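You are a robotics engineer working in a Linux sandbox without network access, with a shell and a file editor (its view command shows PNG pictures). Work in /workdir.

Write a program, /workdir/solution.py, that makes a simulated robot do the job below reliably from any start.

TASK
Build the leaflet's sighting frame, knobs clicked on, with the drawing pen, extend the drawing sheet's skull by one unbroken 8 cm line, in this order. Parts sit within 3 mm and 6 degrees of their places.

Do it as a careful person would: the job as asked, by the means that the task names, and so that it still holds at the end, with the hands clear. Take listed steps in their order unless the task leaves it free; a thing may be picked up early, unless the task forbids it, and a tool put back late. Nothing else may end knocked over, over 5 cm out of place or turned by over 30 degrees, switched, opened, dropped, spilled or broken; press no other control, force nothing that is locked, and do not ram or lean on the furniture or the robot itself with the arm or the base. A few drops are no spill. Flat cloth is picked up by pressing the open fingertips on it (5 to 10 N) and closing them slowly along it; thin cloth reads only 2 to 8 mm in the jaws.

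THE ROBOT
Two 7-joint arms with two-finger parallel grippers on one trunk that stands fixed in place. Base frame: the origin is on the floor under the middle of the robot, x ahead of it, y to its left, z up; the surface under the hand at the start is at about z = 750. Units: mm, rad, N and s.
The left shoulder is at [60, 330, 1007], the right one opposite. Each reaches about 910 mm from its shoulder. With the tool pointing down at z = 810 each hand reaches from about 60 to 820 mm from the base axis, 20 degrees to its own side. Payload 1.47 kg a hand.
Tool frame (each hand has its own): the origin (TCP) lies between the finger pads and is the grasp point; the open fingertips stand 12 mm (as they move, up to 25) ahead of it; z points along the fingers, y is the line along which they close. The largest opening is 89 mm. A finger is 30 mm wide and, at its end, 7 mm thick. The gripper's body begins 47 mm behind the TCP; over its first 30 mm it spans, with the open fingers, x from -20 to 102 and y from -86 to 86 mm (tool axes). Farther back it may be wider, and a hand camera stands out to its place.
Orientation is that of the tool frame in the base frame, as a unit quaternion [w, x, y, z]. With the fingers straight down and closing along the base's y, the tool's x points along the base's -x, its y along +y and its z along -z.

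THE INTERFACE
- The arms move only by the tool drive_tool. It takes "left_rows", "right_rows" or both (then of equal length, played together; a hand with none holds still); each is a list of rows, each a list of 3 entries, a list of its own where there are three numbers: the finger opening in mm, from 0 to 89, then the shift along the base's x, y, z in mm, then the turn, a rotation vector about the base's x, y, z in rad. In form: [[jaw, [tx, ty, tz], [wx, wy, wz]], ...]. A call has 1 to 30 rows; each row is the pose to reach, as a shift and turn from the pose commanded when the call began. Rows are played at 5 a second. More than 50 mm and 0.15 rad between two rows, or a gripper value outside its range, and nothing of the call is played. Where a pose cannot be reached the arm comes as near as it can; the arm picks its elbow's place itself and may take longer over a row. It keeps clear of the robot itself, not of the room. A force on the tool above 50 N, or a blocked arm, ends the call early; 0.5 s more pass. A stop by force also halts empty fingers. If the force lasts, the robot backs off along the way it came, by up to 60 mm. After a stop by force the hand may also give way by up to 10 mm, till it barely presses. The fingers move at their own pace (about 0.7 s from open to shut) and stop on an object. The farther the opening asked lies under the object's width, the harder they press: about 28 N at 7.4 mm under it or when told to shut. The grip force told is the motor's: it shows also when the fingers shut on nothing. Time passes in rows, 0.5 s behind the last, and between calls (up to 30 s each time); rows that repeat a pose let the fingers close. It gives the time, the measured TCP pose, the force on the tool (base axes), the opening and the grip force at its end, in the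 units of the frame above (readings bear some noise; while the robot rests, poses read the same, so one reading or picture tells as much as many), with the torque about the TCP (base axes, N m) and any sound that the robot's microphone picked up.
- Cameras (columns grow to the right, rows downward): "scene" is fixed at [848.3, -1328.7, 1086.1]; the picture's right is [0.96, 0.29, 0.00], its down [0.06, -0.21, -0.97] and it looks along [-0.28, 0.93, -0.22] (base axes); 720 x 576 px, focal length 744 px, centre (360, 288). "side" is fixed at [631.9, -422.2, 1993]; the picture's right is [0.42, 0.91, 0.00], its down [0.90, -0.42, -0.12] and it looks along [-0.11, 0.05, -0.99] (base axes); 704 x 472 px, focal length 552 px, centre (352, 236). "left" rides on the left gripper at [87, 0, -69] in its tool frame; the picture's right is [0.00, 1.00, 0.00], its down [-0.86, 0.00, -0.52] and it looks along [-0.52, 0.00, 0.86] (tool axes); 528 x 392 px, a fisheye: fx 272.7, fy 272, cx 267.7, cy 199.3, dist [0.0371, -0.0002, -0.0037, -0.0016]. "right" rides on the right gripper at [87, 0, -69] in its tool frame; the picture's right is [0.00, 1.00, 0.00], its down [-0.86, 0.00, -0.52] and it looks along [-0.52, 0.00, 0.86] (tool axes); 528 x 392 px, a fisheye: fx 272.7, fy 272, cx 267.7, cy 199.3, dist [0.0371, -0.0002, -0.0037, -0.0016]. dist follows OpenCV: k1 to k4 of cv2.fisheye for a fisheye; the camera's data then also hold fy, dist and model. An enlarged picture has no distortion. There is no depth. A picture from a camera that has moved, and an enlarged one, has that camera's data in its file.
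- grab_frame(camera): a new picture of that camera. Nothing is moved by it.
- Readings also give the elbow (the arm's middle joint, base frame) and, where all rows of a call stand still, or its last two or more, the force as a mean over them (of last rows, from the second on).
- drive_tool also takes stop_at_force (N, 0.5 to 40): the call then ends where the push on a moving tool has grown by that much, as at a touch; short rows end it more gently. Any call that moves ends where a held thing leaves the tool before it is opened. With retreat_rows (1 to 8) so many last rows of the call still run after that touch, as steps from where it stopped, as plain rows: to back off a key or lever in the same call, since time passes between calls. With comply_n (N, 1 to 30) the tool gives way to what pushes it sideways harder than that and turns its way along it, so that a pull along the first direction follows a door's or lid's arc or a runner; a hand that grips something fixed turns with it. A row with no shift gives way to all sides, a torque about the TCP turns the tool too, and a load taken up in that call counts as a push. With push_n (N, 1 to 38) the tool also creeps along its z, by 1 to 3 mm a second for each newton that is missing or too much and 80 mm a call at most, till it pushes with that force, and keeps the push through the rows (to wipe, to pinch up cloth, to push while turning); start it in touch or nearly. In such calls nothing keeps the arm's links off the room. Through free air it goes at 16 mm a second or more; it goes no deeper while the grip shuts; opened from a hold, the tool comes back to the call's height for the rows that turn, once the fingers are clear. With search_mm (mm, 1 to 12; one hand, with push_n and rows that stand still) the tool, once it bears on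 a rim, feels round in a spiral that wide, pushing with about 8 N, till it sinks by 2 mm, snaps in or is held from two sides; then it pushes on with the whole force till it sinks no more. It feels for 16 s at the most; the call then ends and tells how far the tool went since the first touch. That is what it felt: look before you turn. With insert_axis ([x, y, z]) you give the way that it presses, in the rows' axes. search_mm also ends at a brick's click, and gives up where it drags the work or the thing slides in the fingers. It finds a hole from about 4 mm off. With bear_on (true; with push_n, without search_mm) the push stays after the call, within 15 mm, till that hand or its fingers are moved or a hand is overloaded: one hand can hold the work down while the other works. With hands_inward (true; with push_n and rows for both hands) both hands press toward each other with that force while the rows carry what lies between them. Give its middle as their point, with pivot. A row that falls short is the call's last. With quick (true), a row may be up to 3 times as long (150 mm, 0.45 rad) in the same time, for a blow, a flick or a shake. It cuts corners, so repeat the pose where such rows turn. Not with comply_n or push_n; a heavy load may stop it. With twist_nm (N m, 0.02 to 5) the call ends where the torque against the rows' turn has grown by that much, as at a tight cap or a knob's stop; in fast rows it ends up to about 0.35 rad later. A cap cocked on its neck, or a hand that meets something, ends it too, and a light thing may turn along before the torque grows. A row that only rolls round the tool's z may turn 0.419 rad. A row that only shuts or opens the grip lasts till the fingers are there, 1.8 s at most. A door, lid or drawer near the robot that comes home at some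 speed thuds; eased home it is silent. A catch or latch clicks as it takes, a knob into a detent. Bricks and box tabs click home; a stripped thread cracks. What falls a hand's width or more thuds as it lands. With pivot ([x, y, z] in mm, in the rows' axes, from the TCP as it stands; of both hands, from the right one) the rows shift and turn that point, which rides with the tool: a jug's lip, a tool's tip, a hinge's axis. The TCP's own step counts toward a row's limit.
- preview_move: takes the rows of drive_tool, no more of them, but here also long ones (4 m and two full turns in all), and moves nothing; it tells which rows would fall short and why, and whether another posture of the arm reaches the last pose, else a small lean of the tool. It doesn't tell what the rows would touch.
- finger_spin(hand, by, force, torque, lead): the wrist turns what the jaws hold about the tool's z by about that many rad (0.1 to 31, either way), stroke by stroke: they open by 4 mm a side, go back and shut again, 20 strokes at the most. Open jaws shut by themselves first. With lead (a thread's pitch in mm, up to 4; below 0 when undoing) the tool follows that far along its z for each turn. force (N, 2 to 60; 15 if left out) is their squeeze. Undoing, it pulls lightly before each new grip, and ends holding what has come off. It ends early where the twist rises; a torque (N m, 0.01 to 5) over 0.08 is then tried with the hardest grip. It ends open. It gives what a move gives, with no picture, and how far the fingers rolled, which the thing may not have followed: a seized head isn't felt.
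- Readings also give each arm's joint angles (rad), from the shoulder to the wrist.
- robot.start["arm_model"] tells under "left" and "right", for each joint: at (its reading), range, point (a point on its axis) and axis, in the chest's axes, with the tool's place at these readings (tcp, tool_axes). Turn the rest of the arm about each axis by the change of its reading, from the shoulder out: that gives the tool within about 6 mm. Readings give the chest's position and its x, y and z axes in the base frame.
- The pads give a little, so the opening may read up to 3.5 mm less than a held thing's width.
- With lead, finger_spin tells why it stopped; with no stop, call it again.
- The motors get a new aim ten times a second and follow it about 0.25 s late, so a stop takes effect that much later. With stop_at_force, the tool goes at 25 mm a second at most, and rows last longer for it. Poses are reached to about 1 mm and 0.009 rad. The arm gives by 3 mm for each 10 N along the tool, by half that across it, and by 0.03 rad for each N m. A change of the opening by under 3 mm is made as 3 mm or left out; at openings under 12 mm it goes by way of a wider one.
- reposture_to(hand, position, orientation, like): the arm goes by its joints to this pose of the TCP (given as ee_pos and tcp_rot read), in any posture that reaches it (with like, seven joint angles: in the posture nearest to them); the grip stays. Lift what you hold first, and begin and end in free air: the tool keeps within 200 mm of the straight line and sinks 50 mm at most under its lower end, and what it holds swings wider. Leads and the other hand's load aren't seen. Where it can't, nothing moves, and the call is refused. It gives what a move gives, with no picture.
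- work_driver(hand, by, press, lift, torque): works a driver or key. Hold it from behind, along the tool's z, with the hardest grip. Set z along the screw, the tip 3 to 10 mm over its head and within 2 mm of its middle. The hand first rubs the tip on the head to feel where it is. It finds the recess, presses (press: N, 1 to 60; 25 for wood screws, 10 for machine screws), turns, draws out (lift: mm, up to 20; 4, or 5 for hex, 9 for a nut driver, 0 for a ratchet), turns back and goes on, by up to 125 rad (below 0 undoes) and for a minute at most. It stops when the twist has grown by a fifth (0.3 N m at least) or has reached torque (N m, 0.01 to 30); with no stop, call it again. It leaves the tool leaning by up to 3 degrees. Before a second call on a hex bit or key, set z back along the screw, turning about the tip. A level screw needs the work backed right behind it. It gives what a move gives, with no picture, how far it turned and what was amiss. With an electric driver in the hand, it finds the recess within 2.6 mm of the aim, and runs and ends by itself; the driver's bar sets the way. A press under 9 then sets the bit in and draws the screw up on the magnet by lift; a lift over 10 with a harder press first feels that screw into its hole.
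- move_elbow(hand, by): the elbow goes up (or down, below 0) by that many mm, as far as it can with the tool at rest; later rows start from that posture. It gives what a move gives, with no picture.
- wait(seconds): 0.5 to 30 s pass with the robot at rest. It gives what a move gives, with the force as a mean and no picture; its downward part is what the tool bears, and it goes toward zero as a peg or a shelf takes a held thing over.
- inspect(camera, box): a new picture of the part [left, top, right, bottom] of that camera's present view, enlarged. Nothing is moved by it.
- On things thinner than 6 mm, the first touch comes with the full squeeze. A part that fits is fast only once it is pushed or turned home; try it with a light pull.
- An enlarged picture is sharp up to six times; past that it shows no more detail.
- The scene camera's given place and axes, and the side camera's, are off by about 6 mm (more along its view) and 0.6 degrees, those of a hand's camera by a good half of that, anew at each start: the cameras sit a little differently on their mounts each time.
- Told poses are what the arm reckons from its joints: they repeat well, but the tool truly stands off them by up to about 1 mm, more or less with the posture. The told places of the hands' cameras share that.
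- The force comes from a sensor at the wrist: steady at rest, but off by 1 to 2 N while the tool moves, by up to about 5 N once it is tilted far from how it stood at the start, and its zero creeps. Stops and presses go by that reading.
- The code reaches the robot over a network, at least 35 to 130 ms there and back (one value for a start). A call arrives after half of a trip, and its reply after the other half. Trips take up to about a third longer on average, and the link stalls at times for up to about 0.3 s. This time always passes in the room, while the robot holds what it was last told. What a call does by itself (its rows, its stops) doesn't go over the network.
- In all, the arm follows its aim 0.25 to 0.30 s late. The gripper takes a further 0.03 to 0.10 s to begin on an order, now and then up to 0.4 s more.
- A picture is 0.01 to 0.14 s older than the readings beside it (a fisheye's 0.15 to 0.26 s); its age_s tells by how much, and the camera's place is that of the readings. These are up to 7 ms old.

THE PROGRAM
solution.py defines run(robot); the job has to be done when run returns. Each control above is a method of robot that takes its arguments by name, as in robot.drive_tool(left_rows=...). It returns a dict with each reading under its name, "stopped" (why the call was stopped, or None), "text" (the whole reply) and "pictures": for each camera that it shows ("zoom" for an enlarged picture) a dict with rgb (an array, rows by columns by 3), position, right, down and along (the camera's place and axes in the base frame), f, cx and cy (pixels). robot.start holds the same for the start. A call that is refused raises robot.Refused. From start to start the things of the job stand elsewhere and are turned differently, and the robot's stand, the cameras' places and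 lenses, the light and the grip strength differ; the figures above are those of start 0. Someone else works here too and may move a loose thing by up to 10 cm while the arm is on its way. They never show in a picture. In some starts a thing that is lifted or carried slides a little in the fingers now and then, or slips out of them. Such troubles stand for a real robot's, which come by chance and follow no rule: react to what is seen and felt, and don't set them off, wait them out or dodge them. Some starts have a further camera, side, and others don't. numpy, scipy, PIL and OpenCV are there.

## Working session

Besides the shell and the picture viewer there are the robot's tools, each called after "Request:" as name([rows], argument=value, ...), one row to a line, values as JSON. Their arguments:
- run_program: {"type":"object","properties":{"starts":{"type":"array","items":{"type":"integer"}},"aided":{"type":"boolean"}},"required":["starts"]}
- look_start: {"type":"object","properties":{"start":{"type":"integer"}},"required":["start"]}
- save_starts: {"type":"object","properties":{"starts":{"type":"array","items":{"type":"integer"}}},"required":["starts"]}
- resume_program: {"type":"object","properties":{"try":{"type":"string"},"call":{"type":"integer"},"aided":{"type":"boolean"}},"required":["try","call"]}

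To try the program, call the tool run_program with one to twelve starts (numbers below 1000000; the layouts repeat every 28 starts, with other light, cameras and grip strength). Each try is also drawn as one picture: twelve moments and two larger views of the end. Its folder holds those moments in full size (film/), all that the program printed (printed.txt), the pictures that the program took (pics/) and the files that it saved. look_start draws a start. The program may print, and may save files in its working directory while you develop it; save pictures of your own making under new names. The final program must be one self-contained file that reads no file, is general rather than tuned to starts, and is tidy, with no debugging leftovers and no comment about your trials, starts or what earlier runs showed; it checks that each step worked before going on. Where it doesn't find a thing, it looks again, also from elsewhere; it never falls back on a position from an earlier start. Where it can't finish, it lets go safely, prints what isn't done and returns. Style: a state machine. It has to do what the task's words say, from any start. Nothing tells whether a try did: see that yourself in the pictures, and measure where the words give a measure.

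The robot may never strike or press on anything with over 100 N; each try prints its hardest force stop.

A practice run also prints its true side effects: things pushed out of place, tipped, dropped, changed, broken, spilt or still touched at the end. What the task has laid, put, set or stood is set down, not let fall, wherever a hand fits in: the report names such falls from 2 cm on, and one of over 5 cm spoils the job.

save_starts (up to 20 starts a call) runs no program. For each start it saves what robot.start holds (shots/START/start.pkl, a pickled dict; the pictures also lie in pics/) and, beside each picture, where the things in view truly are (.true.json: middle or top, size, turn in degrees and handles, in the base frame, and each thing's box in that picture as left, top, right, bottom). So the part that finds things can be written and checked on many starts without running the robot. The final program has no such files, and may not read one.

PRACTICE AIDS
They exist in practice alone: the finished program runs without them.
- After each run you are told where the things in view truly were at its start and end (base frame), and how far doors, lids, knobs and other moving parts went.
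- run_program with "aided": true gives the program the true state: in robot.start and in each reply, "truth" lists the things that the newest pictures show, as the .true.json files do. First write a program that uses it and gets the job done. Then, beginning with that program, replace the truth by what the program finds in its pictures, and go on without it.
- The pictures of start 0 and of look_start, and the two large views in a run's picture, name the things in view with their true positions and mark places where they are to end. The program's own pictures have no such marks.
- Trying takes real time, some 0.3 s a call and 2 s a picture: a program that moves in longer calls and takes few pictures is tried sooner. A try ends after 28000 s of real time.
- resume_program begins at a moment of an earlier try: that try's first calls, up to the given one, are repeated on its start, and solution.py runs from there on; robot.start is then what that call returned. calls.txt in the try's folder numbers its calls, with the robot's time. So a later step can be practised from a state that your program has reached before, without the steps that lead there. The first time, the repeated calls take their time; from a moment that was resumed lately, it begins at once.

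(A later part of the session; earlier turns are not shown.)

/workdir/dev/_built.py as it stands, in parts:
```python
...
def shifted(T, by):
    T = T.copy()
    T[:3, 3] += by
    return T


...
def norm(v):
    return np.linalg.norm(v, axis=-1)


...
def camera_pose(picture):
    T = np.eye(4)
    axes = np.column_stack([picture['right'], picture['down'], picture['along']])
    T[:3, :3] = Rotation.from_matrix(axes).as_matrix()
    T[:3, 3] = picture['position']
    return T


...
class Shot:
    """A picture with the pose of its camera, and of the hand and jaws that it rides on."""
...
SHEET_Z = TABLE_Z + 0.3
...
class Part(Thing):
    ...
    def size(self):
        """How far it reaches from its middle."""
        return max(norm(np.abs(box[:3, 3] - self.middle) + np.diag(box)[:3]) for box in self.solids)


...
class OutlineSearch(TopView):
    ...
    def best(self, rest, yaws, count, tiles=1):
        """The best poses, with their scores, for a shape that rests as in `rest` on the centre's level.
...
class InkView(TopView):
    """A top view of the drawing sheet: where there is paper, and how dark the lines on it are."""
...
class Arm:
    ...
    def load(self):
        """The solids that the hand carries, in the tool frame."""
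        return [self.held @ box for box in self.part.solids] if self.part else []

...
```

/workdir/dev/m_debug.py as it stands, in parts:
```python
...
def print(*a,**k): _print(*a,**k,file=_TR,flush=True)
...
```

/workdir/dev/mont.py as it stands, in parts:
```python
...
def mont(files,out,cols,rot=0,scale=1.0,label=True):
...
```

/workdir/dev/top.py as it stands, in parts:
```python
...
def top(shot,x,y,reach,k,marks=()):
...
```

View /workdir/m.png

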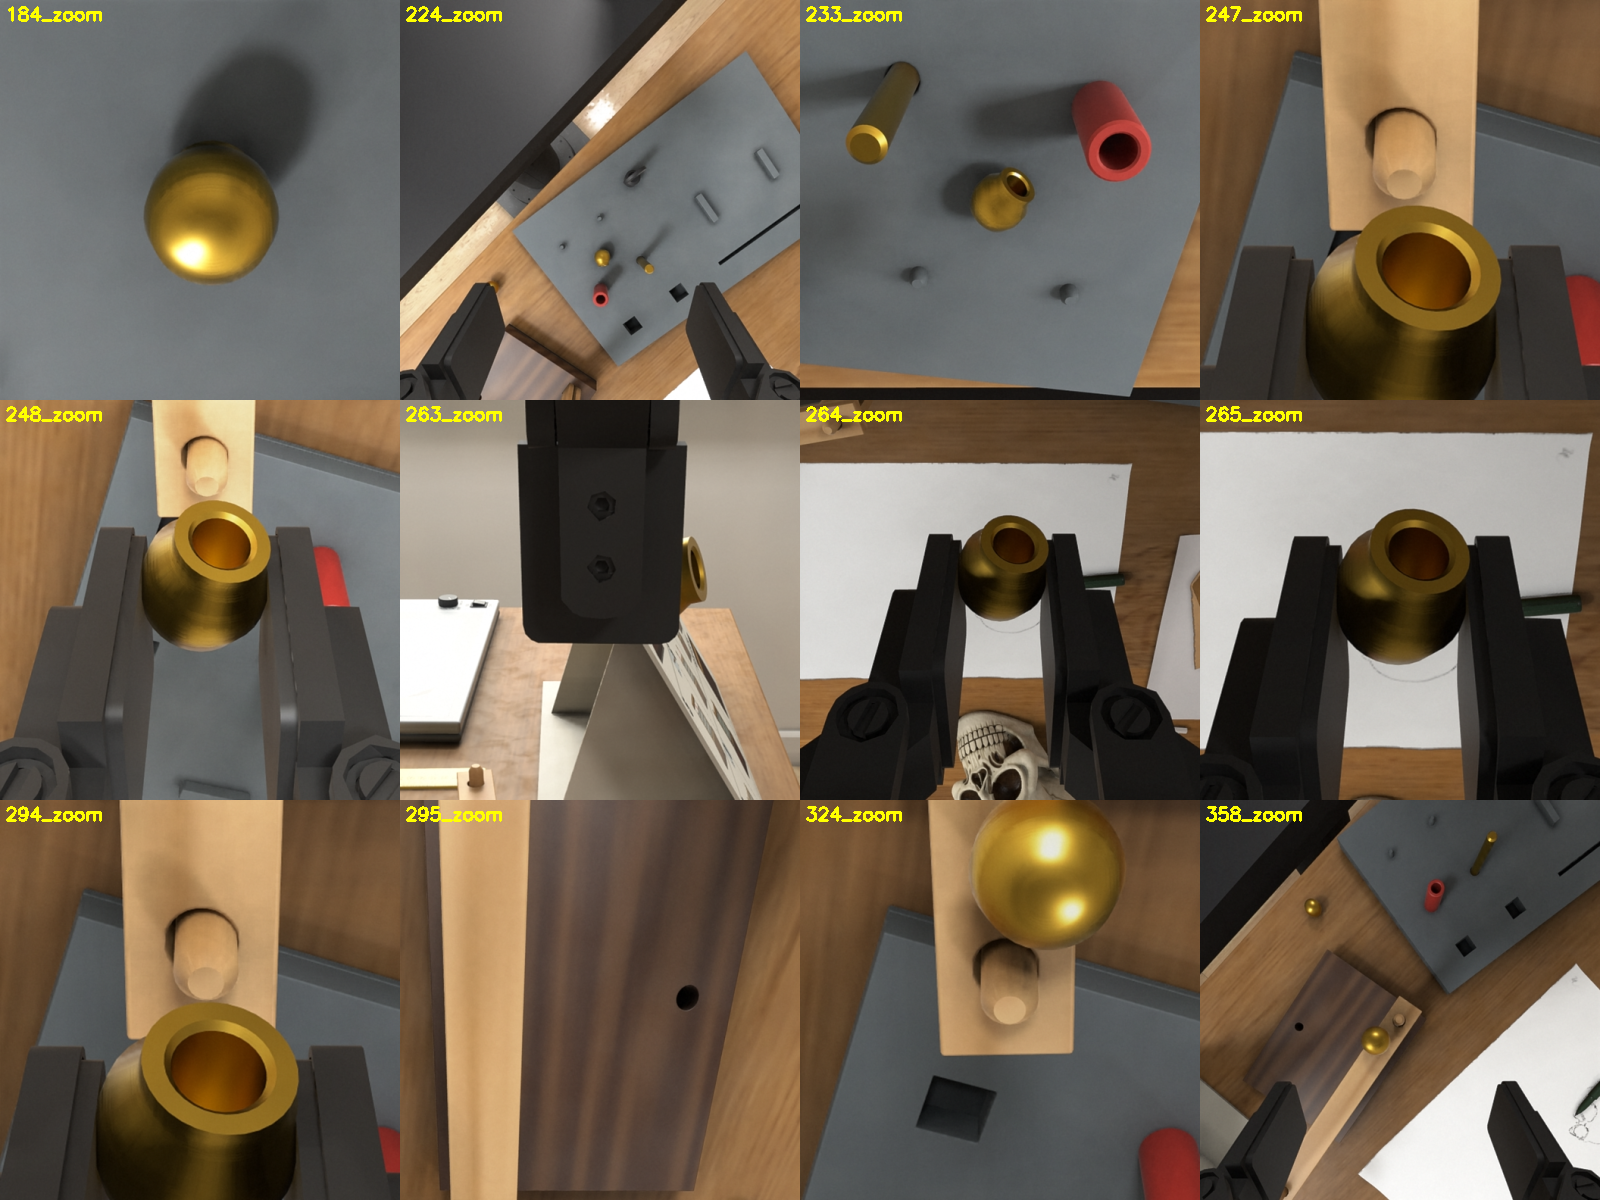

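```bash
cd /workdir && cat src/c_fit.py
```

```text
# ---------------------------------------------------------------------------- pictures

def camera_pose(picture):
    T = np.eye(4)
    axes = np.column_stack([picture['right'], picture['down'], picture['along']])
    T[:3, :3] = Rotation.from_matrix(axes).as_matrix()
    T[:3, 3] = picture['position']
    return T


def likeness(rgb, colour):
    """How well pixels match a colour, from 0 to 1; their brightness counts for less than their hue."""
    apart = np.log((rgb + 10) / np.add(colour, 10, dtype=np.float32))
    brighter = apart.mean(-1, keepdims=True)
    return np.exp(-0.5 * ((norm(apart - brighter) / 0.18) ** 2 + (brighter[..., 0] / 0.6) ** 2))


class Shot:
    """A picture with the pose of its camera, and of the hand and jaws that it rides on."""

    def __init__(self, picture, camera, tool, opening):
        self.picture, self.camera, self.tool, self.opening = picture, camera, tool, opening
        self.rgb = np.asarray(picture['rgb'], np.float32)
        self.size = np.array(self.rgb.shape[1::-1])
        self.eye = camera[:3, 3]

    @cached_property
    def smooth(self):
        return cv2.GaussianBlur(self.rgb, (0, 0), 0.7)

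    @cached_property
    def hues(self):
        """The picture with its shadows and highlights toned down."""
        logs = np.log(self.smooth + 10)
        return 100 * (logs - 0.8 * logs.mean(2, keepdims=True))

    def scale(self, T):
        """How many pixels a millimetre takes at the pose T."""
        return self.picture['f'] / norm(T[:3, 3] - self.eye)

    def project(self, points):
        lens = self.picture
        d = (np.asarray(points, float) - self.eye) @ self.camera[:3, :3]
        if lens.get('model') == 'fisheye':
            radius = np.maximum(norm(d[..., :2]), 1e-9)
            angle = np.arctan2(radius, d[..., 2])
            scale = angle * np.polyval([*lens['dist'][::-1], 1], angle ** 2) / radius
        else:
            scale = 1 / np.maximum(d[..., 2], 1e-3)
        focal = [lens['f'], lens.get('fy', lens['f'])]
        return d[..., :2] * scale[..., None] * focal + [lens['cx'] - 0.5, lens['cy'] - 0.5]

    def inside(self, pixels, margin=2):
        return np.all((pixels >= margin) & (pixels <= self.size - 1 - margin), axis=-1)

    def sample(self, pixels, image=None):
        grid = pixels.reshape(-1, pixels.shape[-2], 2).astype(np.float32)
        found = cv2.remap(self.rgb if image is None else image, grid[..., 0], grid[..., 1],
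                          cv2.INTER_LINEAR, borderMode=cv2.BORDER_REPLICATE)
        return found.reshape(*pixels.shape[:-1], -1)

    def sees_pixels(self, pixels):
        """Which pixels are in the picture and show something other than the hand."""
        mask = np.ones(self.rgb.shape[:2], np.float32)
        for low, high in finger_blocks(self.opening).boxes:
            corners = np.stack(np.meshgrid(*np.linspace(low, high, 4).T), -1).reshape(-1, 3)
            outline = np.clip(self.project(apply(self.tool, corners)), -9999, 9999).astype(np.int32)
            cv2.fillConvexPoly(mask, cv2.convexHull(outline), 0)
        return self.inside(pixels) & (self.sample(pixels, mask)[..., 0] > 0.99)

    def sees(self, points, others=()):
        """Which points are in the picture and hidden neither by the hand nor by `others`."""
        seen = self.inside(self.project(points))
        for T, shape in [(self.tool, finger_blocks(self.opening)), *others]:
            back = inverse(T)
            seen &= ~shape.hides(apply(back, points), apply(back, self.eye))
        return seen


# ---------------------------------------------------------------------------- edge fitting

GOOD_FIT, SURE_FIT = 0.4, 0.5

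# How far a pose may be off, along and about the axes, when it is fitted anew.
ON_A_TOP = (3, 3, 0.5, 0.002, 0.002, 0.03)
AS_IT_WAS = (2, 2, 0.2, 0.001, 0.001, 0.015)
IN_A_SLOT = (2, 2, 0.3, 0.025, 0.005, 0.02)
STANDING_FREE = (5, 5, 0.3, 0, 0, 0)
LYING = (2, 2, 0.5, 0.01, 0.01, 0.02)
JUST_PLACED = (1.5, 1.5, 1.5, 0.015, 0.015, 0.03)
LEANING = (1, 1, 0.3, 0.003, 0.003, 0.01)
ANYHOW = (2.5, 2.5, 8, 0.1, 0.1, 0.05)
IN_THE_JAWS = (1.5, 0.15, 3, 0.0012, 0.02, 0.0012)
SWUNG = (3, 0.3, 3, 0.003, 0.04, 0.003)
PRISED = (2, 0.2, 2, 0.05, 0.02, 0.05)
SLID_DOWN = (0.2, 0.15, 3, 0.0012, 0.004, 0.0012)


class EdgeProfiles:
    """Brightness steps across a shape's expected edges, in a set of pictures."""

    SMOOTH = 1.0         # px
    WEAKEST = 1.6        # grey levels per px

    def __init__(self, views, T, frame, spread, others):
        rows = [self._locate(shot, shape, T, frame, others) for shot, shape in views]
        self.count = sum(len(row[0]) for row in rows)
        self.in_view = np.mean([row[4] for row in rows])
        if self.count < 8:
            return
        self.slope = np.vstack([row[3] for row in rows])
        self.half = int(np.clip(3 * np.percentile(norm(self.slope * spread), 90), 8, 130))
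        steps = [self._steps(shot, shot.hues if shape.vivid and shot.scale(T) < 2.5 else shot.smooth, *row[:3])
                 for (shot, shape), row in zip(views, rows) if len(row[0])]
        self._find_peaks(np.vstack(steps))

    @staticmethod
    def _locate(shot, shape, T, frame, others):
        """Pixels, normals, polarity and pose derivative of the edge points in view, and their share."""
        points, along, dark = shape.edges(apply(inverse(T), shot.eye))
        points, along, dark = apply(T, points), along @ T[:3, :3].T, dark @ T[:3, :3].T
        pixels = shot.project(points)
        tangent = shot.project(points + 0.05 * along) - pixels
        scale = shot.picture['f'] / norm(points - shot.eye)
        seen = shot.inside(pixels, 6) if shape.on_hand else shot.sees(points, others)
        keep = seen & (norm(tangent) > 0.01 * scale)
        points, pixels, dark = points[keep], pixels[keep], dark[keep]
        normal = unit(tangent[keep]) @ [[0, 1], [-1, 0]]

        def across(step):
            return np.sum((shot.project(points + 0.01 * step) - pixels) * normal, axis=1) * 100

        axes = frame[:3, :3].T
        slope = [across(axis) for axis in axes]
        slope += [100 * across(np.cross(axis, points - frame[:3, 3]) / 100) for axis in axes]
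        return pixels, normal, np.sign(across(dark)), np.column_stack(slope), seen.sum() / max(1, len(seen))

    def _steps(self, shot, image, pixels, normal, polarity):
        offsets = np.arange(-self.half, self.half + 1)
        line = pixels[:, None] + normal[:, None] * offsets[:, None]
        tangent = (normal @ [[0, -1], [1, 0]])[:, None]
        colours = np.mean([shot.sample(line + k * tangent, image) for k in (-3, -1.5, 0, 1.5, 3)], 0)
        change = gaussian_filter1d(colours, self.SMOOTH, axis=1, order=1)
        steps = norm(change) / np.sqrt(3)
        steps[change.sum(2) * polarity[:, None] > 0] = 0
        return steps * shot.inside(line)

    def _find_peaks(self, steps):
        """For every place on every profile: where the nearest step is, and how clear."""
        left, mid, right = steps[:, :-2], steps[:, 1:-1], steps[:, 2:]
        rival = cv2.dilate(steps.astype(np.float32), np.ones((1, 9)))[:, 1:-1]
        peak = (mid > left) & (mid >= right) & (mid > self.WEAKEST) & (mid > 0.5 * rival)
        index = np.arange(mid.shape[1])
        exact = index + 0.5 * (left - right) / np.minimum(left - 2 * mid + right, -1e-6)
        before = np.maximum.accumulate(np.where(peak, index, -999), axis=1)
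        after = np.minimum.accumulate(np.where(peak, index, 999)[:, ::-1], axis=1)[:, ::-1]
        nearest = np.where(index - before < after - index, before, after)
        none = np.abs(nearest) == 999
        nearest[none] = 0
        self.offset = np.take_along_axis(exact, nearest, 1) - (self.half - 1)
        height = np.take_along_axis(mid, nearest, 1)
        self.clarity = np.where(none, 0, height / (height + 2.0))

    def match(self, moves, width):
        """Target offsets and their weights, for each of several trial moves of the shape."""
        expected = moves @ self.slope.T
        column = np.clip(np.rint(expected).astype(int) + self.half - 1, 0, 2 * self.half - 2)
        row = np.arange(self.count)
        target = self.offset[row, column]
        return target, self.clarity[row, column] * np.exp(-0.5 * ((target - expected) / width) ** 2)

    def solve(self, spread, prior, so_far):
        """The best move within `spread`, and how well each edge point supports it, from 0 to 1."""
        def merit(moves, width):
            support = self.match(moves, width)[1].mean(1)
            return support - 0.004 * np.sum(((moves + so_far) / prior) ** 2, axis=1)

        moves = np.random.default_rng(0).normal(size=(2500, 6)) * spread * 1.2
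        moves[0] = 0
        width = max(2.0, self.half / 16)
        moves = moves[np.r_[0, np.argsort(-merit(moves, width))[:40]]]
        trust = min(1.0, 60 / self.count)
        for width in np.geomspace(1.5 * width, 1.2, 12):
            target, weight = self.match(moves, width)
            weight *= trust * 2 / width ** 2
            system = np.einsum('mn,ni,nj->mij', weight, self.slope, self.slope, optimize=True)
            system += np.diag(prior ** -2.0)
            pull = (weight * target) @ self.slope - so_far / prior ** 2
            moves = np.linalg.solve(system, pull[..., None])[..., 0]
        best = np.argmax(merit(moves, 1.5))
        return moves[best], self.match(moves[best:best + 1], 1.5)[1][0]

    def weakest(self, support):
        """The support of the edges that fix the shape's place in the direction that is least sure."""
        slope = self.slope[:, :3]
        return eigvalsh((slope.T * support) @ slope, slope.T @ slope + 1e-6 * np.eye(3))[0]


@dataclass
class Fit:
    pose: np.ndarray
    support: float = 0.0
    weakest: float = 0.0
    in_view: float = 0.0
    tone: float = 1.0               # how well the colour matches

    @property
    def evidence(self):
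        """The support, discounted where it is one-sided, much of the shape is hidden or its colour is wrong."""
        return min(self.support, 1.6 * self.weakest) * min(1.0, self.in_view / 0.7) * min(1.0, 0.3 + self.tone)


def fit_shape(views, guess, prior, frame=None, others=()):
    """Fit a shape's pose to pictures of it.

    `views` lists (shot, shape), with None for a shot that could not be had.  `prior` is how far the guess may be
    off along and about the axes of `frame` (the guess's own by default).  `others` lists (pose, shape) of things
    in the way.
    """
    views = [(shot, shape) for shot, shape in views if shot]
    if not views:
        return Fit(guess)
    frame = guess if frame is None else frame
    prior = np.maximum(np.asarray(prior, float), 1e-5)
    total, found = np.zeros(6), Fit(guess)
    for share in (1.0, 0.25, 0.05):
        profiles = EdgeProfiles(views, found.pose, frame, prior * share, others)
        if profiles.count < 8:
            return Fit(guess)
        move, support = profiles.solve(prior * share, prior, total)
        total += move
        found = Fit(frame @ pose(move[:3], move[3:]) @ inverse(frame) @ found.pose, support.mean(),
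                    profiles.weakest(support), profiles.in_view)
    return found
```

```bash
cd /workdir && cat src/d_parts.py
```

```text
# ---------------------------------------------------------------------------- the kit
# Each thing's frame has its origin in the middle of its underside.

TABLE_Z, TABLE_FRONT = 750.0, 270.0      # the front edge is no farther out than this
SHEET_Z = TABLE_Z + 0.3
POST_X, POST_Y, ROD_Y = 80.0, 48.0, -52.0
BEECH, BRASS, RED, STEEL = (190, 147, 100), (145, 106, 34), (165, 56, 45), (66, 63, 62)
GLASS, GREEN = (90, 88, 82), (50, 58, 47)


def plate_shape(half_x, half_y, height):
    return Shape().box((-half_x, -half_y, 0), (half_x, half_y, height), spacing=4)


def base_shape():
    shape = plate_shape(99.8, 74.8, 22)
    corners = 9.4 * np.array([(1, 1, 0), (-1, 1, 0), (-1, -1, 0), (1, -1, 0)])
    for x in (-POST_X, POST_X):
        middle = np.array([x, POST_Y, 22])
        for a, b in zip(corners, np.roll(corners, 1, axis=0)):
            shape.line(middle + a, middle + b, [UP], dark=-unit(a + b), spacing=1.2)
    return shape.hole((0, ROD_Y, 22), 5.3)


def leaflet_shape():
    shape = Shape()
    for x in (-210, 210):
        shape.line((x, -96, 2), (x, 96, 2), spacing=5).line((x, -96, 2), (x, 38, 265), spacing=5)
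    for z in range(30, 260, 30):
        shape.block((-208, 0.51 * z - 95, z - 30), (208, 97 - 0.23 * z, z))
    return shape.line((-210, -96, 2), (210, -96, 2), spacing=8).line((-210, 38, 265), (210, 38, 265), spacing=8)


def post_shape():
    """Two flanges with a groove between them on either side, flared at the top, and a pin."""
    shape = Shape().box((-9, -9, 0), (9, 9, 142.4), axes=(2,), spacing=4)
    for sx, sy in ((1, 1), (1, -1), (-1, 1), (-1, -1)):
        front, side = (sx, 0, 0), (0, sy, 0)
        for a, b, faces, spacing in (((9, 9, 0), (9, 2.4, 0), [front], 0.7), ((9, 9, 0), (0, 9, 0), [side], 0.9),
                                     ((9, 2.4, 0), (9, 2.4, 130), [front], 8),
                                     ((9, 9, 142.4), (0, 9, 142.4), [UP], 1.2),
                                     ((9, 3.8, 142.4), (0, 3.8, 142.4), [UP], 1.2),
                                     ((9, 9, 142.4), (9, 3.8, 142.4), [UP], 1)):
            shape.line(np.multiply(a, (sx, sy, 1)), np.multiply(b, (sx, sy, 1)), faces, spacing=spacing)
    return shape.turned((4, 143), (4, 159.8), (2.2, 163.7), (0, 163.7))


def bottom_rail_shape():
    """A bar with a tongue at either end, which is bevelled above and below."""
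    shape = Shape().box((-69.7, -6.9, 0.4), (69.7, 6.9, 19.6), spacing=3).block((-75, -2, 2), (75, 2, 18))
    for signs in product((1, -1), repeat=3):
        x, y, z = np.diag(signs)
        corner, crest = 75 * x + 1.97 * y + 8 * z + 10 * UP, 73.4 * x + 1.18 * y + 9.9 * z + 10 * UP
        for a, b, faces in ((corner, corner - 8 * z, [x, y]), (corner, corner - 2 * y, [x, x + z]),
                            (corner, corner - 5 * x, [y, 2 * y + z]), (corner, crest, [x + z, 2 * y + z]),
                            (crest, crest - 1.2 * y, [x + z, z]), (crest, crest - 3.4 * x, [2 * y + z, z])):
            shape.line(a, b, unit(faces), spacing=1)
    return shape


def pane_shape():
    """A clear plate with a grid of dark bars in it."""
    shape = Shape().box((-74.7, -2, 0), (74.7, 2, 104), spacing=6)
    shape.boxes = []
    for x in np.arange(-65, 66, 26):
        shape.dark_bar((x - 0.5, -2.1, 0), (x + 0.5, 2.1, 104), 2, 8)
        shape.dark_bar((x - 0.5, -2.1, 103.9), (x + 0.5, 2.1, 104), 1, 0.8)
    for z in np.arange(13, 92, 26):
        shape.dark_bar((-70, -2.1, z - 0.5), (70, 2.1, z + 0.5), 0, 8)
    return shape


def pane_top_shape():
    """What is clear to see of the pane edge on: its top, with the ends of the bars."""
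    shape = Shape().box((-74.6, -2, 102.9), (74.6, 2, 103), axes=(0, 1), spacing=4)
    for x in np.arange(-65, 66, 26):
        shape.dark_bar((x - 0.5, -2.1, 103.9), (x + 0.5, 2.1, 104), 1, 0.6)
    return shape


def top_rail_shape():
    shape = Shape().box((-94.8, -9.9, 0), (94.8, 9.9, 10), spacing=3)
    return shape.hole((-POST_X, 0, 10), 4.75).hole((POST_X, 0, 10), 4.75)


def knob_shape():
    shape = Shape(vivid=True).hole((0, 0, 0), 4.4, -UP)
    return shape.turned((0, 0), (7, 0), (7, 3), (9.5, 7), (10, 12), (8.5, 17), (4, 20), (0, 20))


def rod_shape():
    return Shape().turned((0, 0), (3.6, 0), (5, 1.6), (5, 71.4), (3.6, 73), (0, 73))


def sleeve_shape():
    shape = Shape().turned((0, 0), (8.9, 0), (8.9, 39.3), (8.2, 40), (0, 40))
    return shape.hole((0, 0, 40), 5.9).hole((0, 0, 0), 5.9, -UP)


def peep_shape():
    shape = Shape().turned((0, 0), (8.95, 0), (8.95, 19), (6.3, 21.5)).hole((0, 0, 0), 5.7, -UP)
    out = circle(60)[:, [0, 2, 1]]
    out = out[out[:, 2] > -0.8]
    for side in (-1, 1):
        shape._mark((0, 2 * side, 34) + 14.5 * out, np.cross((0, 1, 0), out), [(0, side, 0), out])
        shape.hole((0, 2 * side, 34), 4.4, np.array([0, side, 0]))
    return shape.block((-10, -2, 22), (10, 2, 44)).block((-14, -2, 28), (14, 2, 38))


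def pen_shape():
    """The pen as if it stood on its tip, with the cap on its back end."""
    return Shape().turned((0, 0), (0.4, 0), (2.1, 5.5), (3.8, 13.5), (5.1, 31.5), (5.8, 60), (5.95, 102),
                          (6.4, 102.2), (6.55, 144.5), (5, 146.5), (0, 146.5))


@dataclass(eq=False)
class Thing:
    name: str
    shape: Shape
    solids: list
    pose: np.ndarray = None
    colour: tuple = None

    def lattice(self, steps):
        """Points in each of its solids, at these shares of their half edges."""
        return np.concatenate([apply(box, list(product(steps, repeat=3))) for box in self.solids])


@dataclass(eq=False)
class Part(Thing):
    width: float = 0.0              # between the jaws while it stands
    grips: list = ()                # tool poses in its frame while it stands, the best first
    turns: int = 2                  # in how many turns about z it looks the same
    flips: bool = False             # whether it looks the same upside down
    rests: list = ()                # how it is turned when it lies on a level top
    leans: list = ()                # and when it stands or is propped up
    rights: float = 0.0             # from how many degrees of tilt it rights itself
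    holds: list = ()                # where on its long axis it can be taken while it lies
    slot: tuple = ()                # where it comes on the board
    seat: tuple = ()                # where it goes on the base
    entry: float = 0.0              # how far over its seat it first meets the frame
    mates: list = ()                # the parts that guide it there
    in_grooves: bool = False        # whether it goes between them
    fall: float = 0.0               # how far over its seat the hand has to let go
    peek: float = 0.0               # how far to its side the hand goes to see it
    edge_on: Shape = None           # what is seen of it from right above, if less than its shape
    tint: tuple = None              # for parts that may stand beside the board
    last_seen: np.ndarray = None    # where to look first while its pose is unknown
    done: bool = False

    @property
    def height(self):
        return max(box[2, 3] + box[2, 2] for box in self.solids)

    @property
    def middle(self):
        return UP * self.height / 2

    @property
    def top(self):
        """Where on its axis it guides the parts that go over it."""
        return UP * (self.height - 8)

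    @property
    def size(self):
        """How far it reaches from its middle."""
        return max(norm(np.abs(box[:3, 3] - self.middle) + np.diag(box)[:3]) for box in self.solids)


ROUND = 16
STANDING = np.eye(4)


def tipped(tilts, spin=0.0):
    """A part spun about its z axis, then tipped over by each of the tilts, in degrees."""
    return [pose(turn=(0, np.radians(tilt), 0)) @ pose(turn=UP * np.radians(spin)) for tilt in tilts]


def rolled(rolls, slope=0.0):
    """A part rolled about its x axis by each of the angles, with that axis sloping; in degrees."""
    return [pose(turn=(0, np.radians(slope), 0)) @ pose(turn=(np.radians(roll), 0, 0)) for roll in rolls]


def grips_at(z, yaws=(0.0,), pitches=(0.0, 0.25, -0.25, 0.45), x=0.0):
    return [hand_down((x, 0, z), yaw, pitch) for pitch in pitches for yaw in yaws]


def knob_grips():
    """The bulb sits just behind the fingertips; in tight places, near a corner of the pads."""
    ways = ((0, 0, 8), (0, 8, 8), (0, -8, 8), (0.3, -8, 6.3), (-0.3, 8, 6.3), (0.55, -10, 6.3), (-0.55, 10, 6.3))
    return [hand_down((0, 0, 11), 0.0, pitch) @ pose((-aside, 0, behind - fingertip(20)))
            for pitch, aside, behind in ways]


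def kit():
    """The frame's parts in the leaflet's order."""
    posts = [Part('post', post_shape(), [upright(9, 9, 142), upright(4, 4, 164)], colour=BEECH, width=18,
                  grips=grips_at(125, (0.0, np.pi / 2)), rests=[*tipped((90,)), *tipped((90,), 90)],
                  leans=[*tipped((0, 20, 50, 78, 102, 130, 160)), *tipped((78, 102), 90)],
                  holds=[(0, 0, z) for z in (100, 70, 130, 40)], slot=(x, 80, 4), seat=(side * POST_X, POST_Y, 4),
                  entry=18) for x, side in ((130, -1), (55, 1))]
    rail = dict(colour=BEECH, flips=True, rests=rolled((90, 0)), mates=posts,
                leans=[*rolled((45,)), *(T for slope in (12, 35, 60) for T in rolled((0, 90), slope))])
    bottom_rail = Part('bottom rail', bottom_rail_shape(), [upright(75, 7, 19.5)], width=14,
                       grips=[hand_down((-42, 0, 36), 0.0, 0.27)], holds=[(x, 0, 10) for x in (0, 25, -25, 50, -50)],
                       slot=(-90, -55, 18), seat=(0, POST_Y, 22), entry=146, in_grooves=True, fall=10, **rail)
    pane = Part('grid pane', pane_shape(), [upright(75, 2, 104)], colour=GLASS, width=4, grips=grips_at(102, x=15),
                flips=True, leans=[*rolled((90, 76, 58, 38, 18, 0)), *rolled((90, 0), 12), *rolled((0,), 90)],
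                holds=[(15, 0, 92), (50, 0, 92), (-50, 0, 92), (63, 0, 52), (-63, 0, 52)], slot=(-85, 80, 4),
                seat=(0, POST_Y, 42), entry=126, mates=posts, in_grooves=True, peek=50, edge_on=pane_top_shape())
    top_rail = Part('top rail', top_rail_shape(), [upright(95, 10, 10)], width=20,
                    grips=[*grips_at(24), hand_down((0, 0, 26.5))], holds=[(x, 0, 5) for x in (0, 25, -25, 55, -55)],
                    slot=(-80, 10, 25), seat=(0, POST_Y, 146), entry=22, **rail)
    knobs = [Part('knob', knob_shape(), [upright(10, 10, 20)], colour=BRASS, width=20, grips=knob_grips(), turns=ROUND,
                  rests=tipped((84,)), leans=tipped((0, 107, 146, 180)), rights=18, holds=[(0, 0, 11)],
                  slot=(x, -60, 18), seat=(post.seat[0], POST_Y, 156), entry=12, mates=[post], tint=(-0.7, 1.7, -1.0))
             for x, post in zip((80, 140), posts)]
    rod = Part('sight rod', rod_shape(), [upright(5, 5, 73)], colour=BRASS, width=10, grips=grips_at(70), turns=ROUND,
               flips=True, rests=tipped((90,)), leans=tipped((0, 20, 45, 70)), holds=[(0, 0, z) for z in (52, 36, 66)],
               slot=(70, 15, 4), seat=(0, ROD_Y, 4), entry=18)
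    sleeve = Part('sight sleeve', sleeve_shape(), [upright(9, 9, 40)], colour=RED, width=18, grips=grips_at(42),
                  turns=ROUND, flips=True, rests=tipped((90,)), leans=tipped((0, 30, 60)),
                  holds=[(0, 0, z) for z in (28, 20, 36)], slot=(135, 15, 18), seat=(0, ROD_Y, 22), entry=55,
                  mates=[rod], tint=(1.0, -1.7, 0.7))
    peep = Part('peep sight', peep_shape(), [upright(9, 9, 20), solid((-15, -2, 21), (15, 2, 48))], colour=STEEL,
                width=4, grips=grips_at(50, pitches=(0.0, -0.25, 0.25, 0.45)), rests=tipped((102,), 90),
                leans=[*tipped((0, 70, 135), 90), *tipped((80,))], holds=[(0, 0, 8), (0, 0, 2)],
                slot=(20, -75, 18), seat=(0, ROD_Y, 62), entry=15, mates=[rod])
    return [*posts, bottom_rail, pane, top_rail, *knobs, rod, sleeve, peep]


def drawing_pen():
    return Part('drawing pen', pen_shape(), [upright(6, 6, 146)], colour=GREEN, turns=ROUND, rests=tipped((90,)),
                leans=tipped((78, 102)), holds=[(0, 0, 84)])


def board_solids():
    """The board, with the pegs and supports that its parts come on."""
    pegs = [flat(x, y, 18) @ upright(4, 4, 11) for x, y in ((80, -60), (140, -60), (135, 15), (20, -75))]
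    return [upright(180, 115, 18), *pegs, *(flat(x, 10, 18) @ upright(4, 18, 7) for x in (-125, -35))]
```

```bash
cd /workdir && cat src/b_shapes.py && cat dev/core.py
```

```text
# ---------------------------------------------------------------------------- shapes

class Shape:
    """The edges that a thing shows to a camera, and the solids that hide what is behind it."""

    SPACING = 2.0

    def __init__(self, on_hand=False, vivid=False):
        self.on_hand = on_hand
        self.vivid = vivid          # whether, from afar, it stands out by its hue rather than its brightness
        self.marks, self.cones, self.boxes, self.drums = [], [], [], []

    def _mark(self, points, along, faces, dark=0.0, sharp=True):
        """Edge points between two faces; unless sharp, they show only as part of the outline."""
        columns = (points, along, dark, faces[0], faces[-1], sharp)
        self.marks.append(np.stack([np.broadcast_to(c, points.shape) for c in columns], 1))
        return self

    def line(self, a, b, faces=(0.0,), dark=0.0, spacing=SPACING):
        """A straight edge; `dark` points to its darker side where that is known."""
        a, b = np.array(a, float), np.array(b, float)
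        n = max(2, int(norm(b - a) / spacing))
        return self._mark(a + (b - a) * ((np.arange(n) + 0.5) / n)[:, None], unit(b - a), faces, dark)

    def hole(self, centre, radius, face=UP):
        """The rim of a round hole in a face."""
        out = np.roll(circle(max(16, int(5 * radius))), 1 + np.abs(face).argmax(), axis=1)
        return self._mark(centre + radius * out, np.cross(face, out), [face], -out)

    def block(self, low, high):
        self.boxes.append((low, high))
        return self

    def box(self, low, high, axes=(0, 1, 2), spacing=SPACING):
        """A block with its edges along the given axes."""
        corners, eye = np.array([low, high], float), np.eye(3)
        for k in axes:
            i, j = (k + 1) % 3, (k + 2) % 3
            for si, sj in ((0, 0), (0, 1), (1, 0), (1, 1)):
                ends = corners.copy()
                ends[:, i], ends[:, j] = corners[si, i], corners[sj, j]
                self.line(*ends, [eye[i] * (2 * si - 1), eye[j] * (2 * sj - 1)], spacing=spacing)
        return self.block(low, high)

    def dark_bar(self, low, high, axis, spacing):
        """The outline of a dark bar along an axis, too thin to hide anything."""
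        bar = Shape().box(low, high, (axis,), spacing)
        for marks in bar.marks:
            faces = marks[0, 3:5]
            self._mark(marks[:, 0], marks[:, 1], faces, -faces.sum(0), sharp=False)
        return self

    def turned(self, *profile):
        """A body turned about z, from its (radius, height) corners going up the outside."""
        corners = np.array(profile, float)
        normals = unit(np.diff(corners, axis=0) @ [[0, -1], [1, 0]])
        for (radius, z), pair in zip(corners[1:], zip(normals, normals[1:])):
            out = circle(max(16, int(5 * radius)))
            self._mark(radius * out + z * UP, np.cross(UP, out), [n[0] * out + n[1] * UP for n in pair],
                       sharp=pair[0] @ pair[1] < 0.75)
        for a, b, normal in zip(corners, corners[1:], normals):
            if normal[0] > 0.05:
                self.cones.append((a, b, normal))
                cuts = np.linspace(a, b, 2 + int(abs(a[0] - b[0])))
                self.drums += [(min(p[0], q[0]), p[1], q[1]) for p, q in zip(cuts, cuts[1:])]
        return self

    @property
    def points(self):
        return np.concatenate(self.marks)[:, 0]

    def edges(self, eye):
        """Points, directions and dark sides of the edges visible from `eye`."""
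        marks = np.concatenate(self.marks)
        facing = np.einsum('nfi,ni->nf', marks[:, 3:5], unit(eye - marks[:, 0]))
        shown = (facing.max(1) > 0.02) & ((marks[:, 5, 0] > 0) | (facing.min(1) < 0))
        found = [marks[shown | ~marks[:, 3].any(1), :3]]
        for a, b, normal in self.cones:
            cosine = (a[0] - normal[1] / normal[0] * (eye[2] - a[1])) / max(norm(eye[:2]), 1e-6)
            n = max(1, int(norm(b - a) / self.SPACING * 1.5))
            for side in (-1, 1) if abs(cosine) < 1 else ():
                angle = np.arctan2(eye[1], eye[0]) + side * np.arccos(cosine)
                axes = np.array([[np.cos(angle), np.sin(angle), 0], UP])
                points = (a + (b - a) * ((np.arange(n) + 0.5) / n)[:, None]) @ axes
                found.append(np.stack([points, 0 * points + unit(b - a) @ axes, 0 * points], 1))
        found = np.concatenate(found)
        found = found[~self.hides(found[:, 0], eye, slack=0.3)]
        return found[:, 0], found[:, 1], found[:, 2]

    def hides(self, points, eye, slack=0.0):
        """Which points have one of the solids, shrunk by `slack`, between them and the eye."""
        ray = eye - points
        ray = np.where(np.abs(ray) < 1e-9, 1e-9, ray)
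        points = points + slack * unit(ray)
        hidden = np.zeros(points.shape[:-1], bool)
        for low, high in np.array(self.boxes, float):
            a, b = (low + slack - points) / ray, (high - slack - points) / ray
            enter, leave = np.minimum(a, b).max(-1), np.maximum(a, b).min(-1)
            hidden |= (enter < leave) & (leave > 0) & (enter < 1)
        spot, level = points[..., :2], ray[..., :2]
        nearest = -np.sum(spot * level, -1) / np.sum(level ** 2, -1)
        for radius, z0, z1 in self.drums:
            a, b = (z0 - points[..., 2]) / ray[..., 2], (z1 - points[..., 2]) / ray[..., 2]
            first, last = np.maximum(np.minimum(a, b), 0), np.minimum(np.maximum(a, b), 1)
            gap = norm(spot + np.clip(nearest, first, last)[..., None] * level)
            hidden |= (first < last) & (gap < radius - slack)
        return hidden


def circle(count):
    angle = np.linspace(0, 2 * np.pi, count, endpoint=False)
    return np.column_stack([np.cos(angle), np.sin(angle), 0 * angle])


def fingertip(opening):
    """How far the fingertips stand ahead of the TCP; they swing on 55 mm links."""
    return np.sqrt(55 ** 2 - (opening / 2 - 9) ** 2) - 30.1


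def finger_outline(opening):
    """The fingers' outline as the hand camera sees it, in the tool frame."""
    shape, h, tip = Shape(on_hand=True), opening / 2, fingertip(opening) - 1
    for a, b, dark in (((-14.6, h, tip - 30), (-14.6, h, tip - 4), (0, 1, 0)),
                       ((-12, h, tip), (11, h, tip), (0, 0, -1)),
                       ((16, h + 6.93, tip - 14), (16, h + 6.93, tip - 4), (0, -1, 0)),
                       ((16, h + 2.5, tip - 1.2), (16, h + 6, tip - 1.2), (0, 0, -1))):
        for side in ((1, 1, 1), (1, -1, 1)):
            shape.line(np.multiply(a, side), np.multiply(b, side), dark=np.multiply(dark, side),
                       spacing=0.8)
    return shape


def finger_blocks(opening):
    """The fingers, their links and the palm in the tool frame, a little enlarged."""
    shape, h, tip = Shape(), opening / 2, fingertip(opening)
    for side in (-1, 1):
        for x, y0, y1, z1 in ((17.5, h - 0.8, h + 8, tip + 1), (12, h, h + 16, tip - 8),
                              (17, h + 5, h + 48, tip - 36), (17, 7, 60, -40)):
            ys = sorted((side * y0, side * y1))
            shape.block((-x, ys[0], -80), (x, ys[1], z1))
    return shape.block((-30, -55, -150), (33, 55, -44))


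import glob
_src=''.join(open(f).read() for f in sorted(glob.glob('/workdir/src/*.py')))
open('/workdir/dev/_built.py','w').write(_src)
exec(compile(_src,'/workdir/dev/_built.py','exec'))
np.set_printoptions(precision=3,suppress=True,linewidth=170)
from PIL import Image
def overlay(shot,items,gamma=0.7,scale=1,others=()):
    im=(255*(shot.rgb/255)**gamma).astype(np.uint8)
    im=cv2.resize(im,None,fx=scale,fy=scale,interpolation=cv2.INTER_CUBIC)
    for T,shape,col in items:
        P,_,_=shape.edges(apply(inverse(T),shot.eye)); P=apply(T,P)
        if not shape.on_hand: P=P[shot.sees(P,others)]
        for u,v in (shot.project(P)+.5)*scale-.5:
            if abs(u)<5000 and abs(v)<5000: cv2.circle(im,(int(u*16),int(v*16)),16,col,-1,cv2.LINE_AA,4)
    return Image.fromarray(im)
import pickle,sys,os,json
sys.path.insert(0,'/workdir/dev'); sys.path.insert(0,'/workdir')
from mont import mont
def load(s,run='012'):
    log,T=pickle.load(open(f'/workdir/runs/{run}_start{s}/log.pkl','rb'))
    return [(tag,Shot(p,c,t,o)) for tag,p,c,t,o in log],T
def tp(T,n): return [flat(*t['centre'],np.radians(t['yaw'] or 0)) for k,t in sorted(T.items()) if t['name']==n]
H={'grooved post':82,'bottom rail':10,'top rail':5,'grid pane':52,'peep sight':24,'post knob':10,'sight rod':36.5,'sight sleeve':20,'frame base':11,'frame board':14}
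def rundir(r):
    return sorted(glob.glob(f'/workdir/runs/{r}*'))[0] if not os.path.isdir(f'/workdir/runs/{r}') else f'/workdir/runs/{r}'
class Log:
    def __init__(s,r):
        d=pickle.load(open(rundir(r)+'/log.pkl','rb')); s.fits=[{**f,'shots':[k for k in f['shots'] if k is not None]} for f in d['fits']]; s.raw=d['shots']; s.truth=d['truth']; s.d=d
        b=Bench(); s.shape={t.name:t.shape for t in (*[v for v in vars(b).values() if isinstance(v,Thing)],*b.parts)}; s.shape['?']=pane_top_shape()
    def shot(s,i):
        p,c,t,o=s.raw[i][:4]; return Shot({**p,'rgb':cv2.imdecode(p['rgb'],1)},c,t,o)
    def refit(s,i,shape=None,prior=None):
        f=s.fits[i]
        return fit_shape([(s.shot(k),shape or s.shape[f['name']]) for k in f['shots']],f['guess'],f['prior'] if prior is None else prior,f['frame'],[(T,s.shape[n]) for T,n in f['others'] if n in s.shape])
    def view(s,i,scale=1.2,gamma=.7):
        f=s.fits[i]; out=[]
        for k in f['shots']:
            im=overlay(s.shot(k),[(f['pose'],s.shape[f['name']],(0,255,0))],gamma,scale,[(T,s.shape[n]) for T,n in f['others'] if n in s.shape])
            ImageDraw.Draw(im).text((3,3),f"{i} {f['name']} {f['support']:.2f} {f['state']}",fill=(255,0,255)); out.append(im)
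        return out
from PIL import ImageDraw
def job_at(run,call):
    """offline Job restored from a snapshot"""
    L=Log(run); g=globals()
    txt=open('/workdir/dev/m_debug.py').read()
    exec(txt[txt.index('def _things(job)'):txt.index('import re as _re')],g)
    class R: start=_blank(L.d['start']); Refused=KeyError
    job=Job(R); keep=Job.calibrate; _restore(job,pickle.loads(L.d['snaps'][call][0])); Job.calibrate=keep
    return job,L
def why(arm,T,opening,bench,*but):
    q=arm.model.solve(T); out=['posture',None if q is None else q.round(2)]
    sol=list(T@hand_solids(opening)) if q is None else arm.model.solids(q,opening)
    for t in bench.things(*but):
        g=[gaps(b,[t.pose@x for x in t.solids]).min() for b in sol]
        if min(g)<15: out.append((t.name,int(np.argmin(g)),round(min(g),1)))
    return out
def plan_way(b,p,arms): return Planner(b,p,p.pose,arms).way()
def halved(s,k=2):
    p=dict(s.picture); p['rgb']=cv2.resize(np.asarray(p['rgb']),None,fx=1/k,fy=1/k,interpolation=cv2.INTER_AREA)
    for a in('f','cx','cy','fy'):
        if a in p: p[a]=p[a]/k
    return Shot(p,s.camera,s.tool,s.opening)
```

```bash
cd /workdir && export OMP_NUM_THREADS=1 OPENBLAS_NUM_THREADS=1; cat dev/top.py; cat dev/vd.py; cat runs/048_start102/pics/$(ls runs/048_start102/pics | grep zoom.json | tail -1); sed -n '/^class InkView/,$p' src/e_search.py
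```

```text
# top.py run x y reach px_per_mm shots...  -> rectified top views (x up, y left)
exec(open('/workdir/dev/core.py').read())
def top(shot,x,y,reach,k,marks=()):
    v=TopView(shot,(x,y),reach,1/k); c,seen=v.colours(SHEET_Z)
    c=np.clip((c/np.percentile(c[seen].mean(1),80)-0.45)/0.6,0,1)*255
    im=np.ascontiguousarray(c.transpose(1,0,2)[::-1,::-1].astype(np.uint8)); n=v.half
    px=lambda X,Y:(int(round(n-(Y-y)*k)),int(round(n-(X-x)*k)))
    for X in range(int(x-reach)//20*20,int(x+reach)+1,20):
        cv2.putText(im,str(X),(0,px(X,0)[1]),0,.35,(255,0,0)); cv2.line(im,(0,px(X,0)[1]),(30,px(X,0)[1]),(255,0,0))
    for Y in range(int(y-reach)//20*20,int(y+reach)+1,20):
        cv2.putText(im,str(Y),(px(0,Y)[0],10),0,.35,(255,0,0)); cv2.line(im,(px(0,Y)[0],0),(px(0,Y)[0],20),(255,0,0))
    for m in marks: cv2.circle(im,px(*m[:2]),2,(0,160,0),1)
    return Image.fromarray(im)
if __name__=='__main__':
    L=Log(sys.argv[1]); x,y,r,k=map(float,sys.argv[2:6])
    mont([top(L.shot(int(i)),x,y,r,k) for i in sys.argv[6:]],'/workdir/m.png',2)
# vd.py runs : picture of the drawn lines, with the planned ends marked
exec(open('/workdir/dev/top.py').read().split("if __name__")[0])
ims=[]
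for d in sorted(x for r in sys.argv[1:] for x in glob.glob(f'/workdir/runs/{r}*')):
    run=os.path.basename(d)
    if not os.path.exists(d+'/log.pkl'): continue
    L=Log(run); calls=[c for c,sn in L.d['snaps'].items() if pickle.loads(sn[0])['state']=='check_line']
    if not calls: continue
    job,_=job_at(run,calls[0]); s,e=job.line; i=[i for i,r in enumerate(L.raw) if r[5].startswith('check_line')][-1]
    im=top(L.shot(i),*((s+e)/2)[:2],55,3.4,(s,e)); ImageDraw.Draw(im).text((100,350),run,fill=(255,0,255)); ims.append(im)
mont(ims,'/workdir/m.png',min(5,len(ims)) if len(ims)!=6 else 3)
{"position": [692.4, 155.3, 915.1], "right": [0.9999, 0.0073, 0.0156], "down": [-0.0019, -0.8517, 0.524], "along": [0.0171, -0.524, -0.8515], "f": 570.0, "cx": 274.8, "cy": 305.1, "age_s": 0.225}class InkView(TopView):
    """A top view of the drawing sheet: where there is paper, and how dark the lines on it are."""

    def __init__(self, shot, centre, reach, others):
        super().__init__(shot, centre, reach, 0.4)
        colours, seen = self.colours(SHEET_Z)
        coarse = np.dstack([self.grid, np.full(seen.shape, SHEET_Z)])[::4, ::4]
        free = cv2.resize(shot.sees(coarse, others).astype(np.uint8), seen.shape, interpolation=cv2.INTER_NEAREST)
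        seen = cv2.erode(free & seen, disc(15), borderValue=0) > 0
        blank = cv2.medianBlur(colours.astype(np.uint8), 31).astype(np.float32)
        grey = blank.mean(2)
        white = (blank[..., 0] < 1.4 * blank[..., 2]) & (grey > 0.5 * np.percentile(grey, 95))
        self.paper = seen & (cv2.erode(white.astype(np.uint8), disc(15)) > 0)
        self.no_paper = seen & ~self.paper
        self.ink = self.paper * (1 - cv2.GaussianBlur(colours.mean(2), (0, 0), 1.0) / np.maximum(grey, 1))

    def at(self, image, points):
        """The values of one of the view's images at points of the sheet; 0 outside the view."""
        cells = ((points[..., :2] - self.grid[0, 0]) / self.cell).astype(np.float32)
        return cv2.remap(image.astype(np.float32), cells, None, cv2.INTER_LINEAR)

    @cached_property
    def sketch(self):
        """The points of the largest drawing in view."""
        grain = np.median(np.abs(self.ink[self.paper])) if self.paper.any() else 0
        labels = cv2.connectedComponents((self.ink > max(0.03, 6 * grain)).astype(np.uint8))[1]
        lines = ((np.bincount(labels.ravel()) > 25)[labels] & (labels > 0)).astype(np.uint8)
        labels = cv2.connectedComponents(cv2.dilate(lines, disc(28)))[1] * lines
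        sizes = np.bincount(labels[labels > 0], minlength=2)
        points = self.grid[labels == max(1, sizes.argmax())]
        return np.column_stack([points, np.full(len(points), SHEET_Z)])

    def shows_all(self):
        """Whether there is a sketch with paper in view all round it, so that none of it can be hidden."""
        return len(self.sketch) > 1500 and self.at(self.paper, self.sketch[::10, None] + 5 * circle(8)).min() > 0.5

    def follow(self, start, end):
        """How far toward `end` the ink runs from `start` without a gap; None if too much is hidden."""
        if self.at(self.paper, strip(start, end, 0, 6)).min() < 0.5:
            return None
        ink = self.ink > 0.1
        labels = cv2.connectedComponents(cv2.dilate(ink.astype(np.uint8), disc(1)))[1] * ink
        points = self.grid[ink & np.isin(labels, labels[norm(self.grid - start[:2]) < 7])]
        return max((np.r_[point, SHEET_Z] for point in points), key=lambda point: point @ (end - start), default=start)


def strip(start, end, spare, half_width):
    """A grid of points along a line, row by row across it, but for `spare` mm at either end."""
    along = unit(end - start)
    middle = start + np.arange(spare, norm(end - start) - spare, 0.3)[:, None] * along
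    return middle[:, None] + np.arange(-half_width, half_width, 0.2)[:, None] * np.cross(UP, along)


def loose_end(sketch):
    """The point where a stroke of a sketch ends in the open, and its heading there."""
    def openness(point):
        near = (sketch - point)[norm(sketch - point) < 18, :2]
        return norm(near.mean(0)) - 3 * np.sqrt(eigvalsh(np.cov(near.T, bias=True))[0])

    end = max(sketch[::2], key=openness)
    return end, unit(end - sketch[norm(sketch - end) < 12].mean(0))


def disc(radius):
    return cv2.getStructuringElement(cv2.MORPH_ELLIPSE, (2 * radius + 1,) * 2)
```

```bash
cd /workdir && export OMP_NUM_THREADS=1 OPENBLAS_NUM_THREADS=1 && cat > dev/vl.py <<'EOF'
# vl.py RUNPREFIX : lines of CLEAN runs (no log), measured independently from the saved pictures
exec(open('/workdir/dev/top.py').read().split("if __name__")[0])
def pic(f):
    p=json.load(open(f[:-4]+'.json')); p['rgb']=cv2.imread(f)[...,::-1].copy()
    C=camera_pose(p); return Shot(p,C,shifted(C,(0,0,2000)),10)
ims=[]
for d in sorted(x for r in sys.argv[1:] for x in glob.glob(f'/workdir/runs/{r}*')):
    run=os.path.basename(d); best=None
    for f in sorted(glob.glob(d+'/pics/*_zoom.png'),key=lambda f:int(os.path.basename(f).split('_')[0]))[::-1][:10]:
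        s=pic(f); mid=np.r_[(s.size/2-[s.picture['cx'],s.picture['cy']])/s.picture['f'],1]; ray=s.camera[:3,:3]@mid
        if ray[2]>-0.3: continue
        hit=s.eye+ray*(SHEET_Z-s.eye[2])/ray[2]; across=s.size[0]/s.picture['f']*norm(hit-s.eye)
        if across<240: continue
        v=InkView(s,hit,90,[]); lab=cv2.connectedComponents((v.ink>0.22).astype(np.uint8))[1]
        for k in range(1,lab.max()+1):
            P=v.grid[lab==k]
            if len(P)<80: continue
            c=P.mean(0); u,sv,vt=np.linalg.svd(P-c,full_matrices=False); t=(P-c)@vt[0]; w=(P-c)@vt[1]
            if norm(c-hit[:2])<45 and w.std()<3 and (best is None or np.ptp(t)>best[0]): best=(np.ptp(t),c+t.min()*vt[0],c+t.max()*vt[0],s,f,np.ptp(w))
        if best and best[0]>50: break
    if not best: print(run,'no line'); continue
    n,a,b,s,f,w=best; print(run,os.path.basename(f),'one connected stroke of %.1f mm, %.1f wide'%(n,w))
    im=top(s,*(a+b)/2,58,3.3); ImageDraw.Draw(im).text((100,365),run,fill=(255,0,255)); ims.append(im)
mont(ims,'/workdir/m.png',4)
EOF
rm -f m.png; python dev/vl.py 048
```

```text
048_start102 509_zoom.png one connected stroke of 13.3 mm, 5.2 wide
048_start103 485_zoom.png one connected stroke of 8.8 mm, 3.6 wide
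048_start104 824_zoom.png one connected stroke of 12.6 mm, 5.2 wide
048_start105 400_zoom.png one connected stroke of 17.3 mm, 5.3 wide
048_start106 413_zoom.png one connected stroke of 22.4 mm, 7.5 wide
048_start107 472_zoom.png one connected stroke of 13.0 mm, 5.2 wide
048_start108 394_zoom.png one connected stroke of 18.7 mm, 6.4 wide
048_start109 no line
048_start110 no line
048_start111 no line
048_start115 no line
048_start119 no line
```

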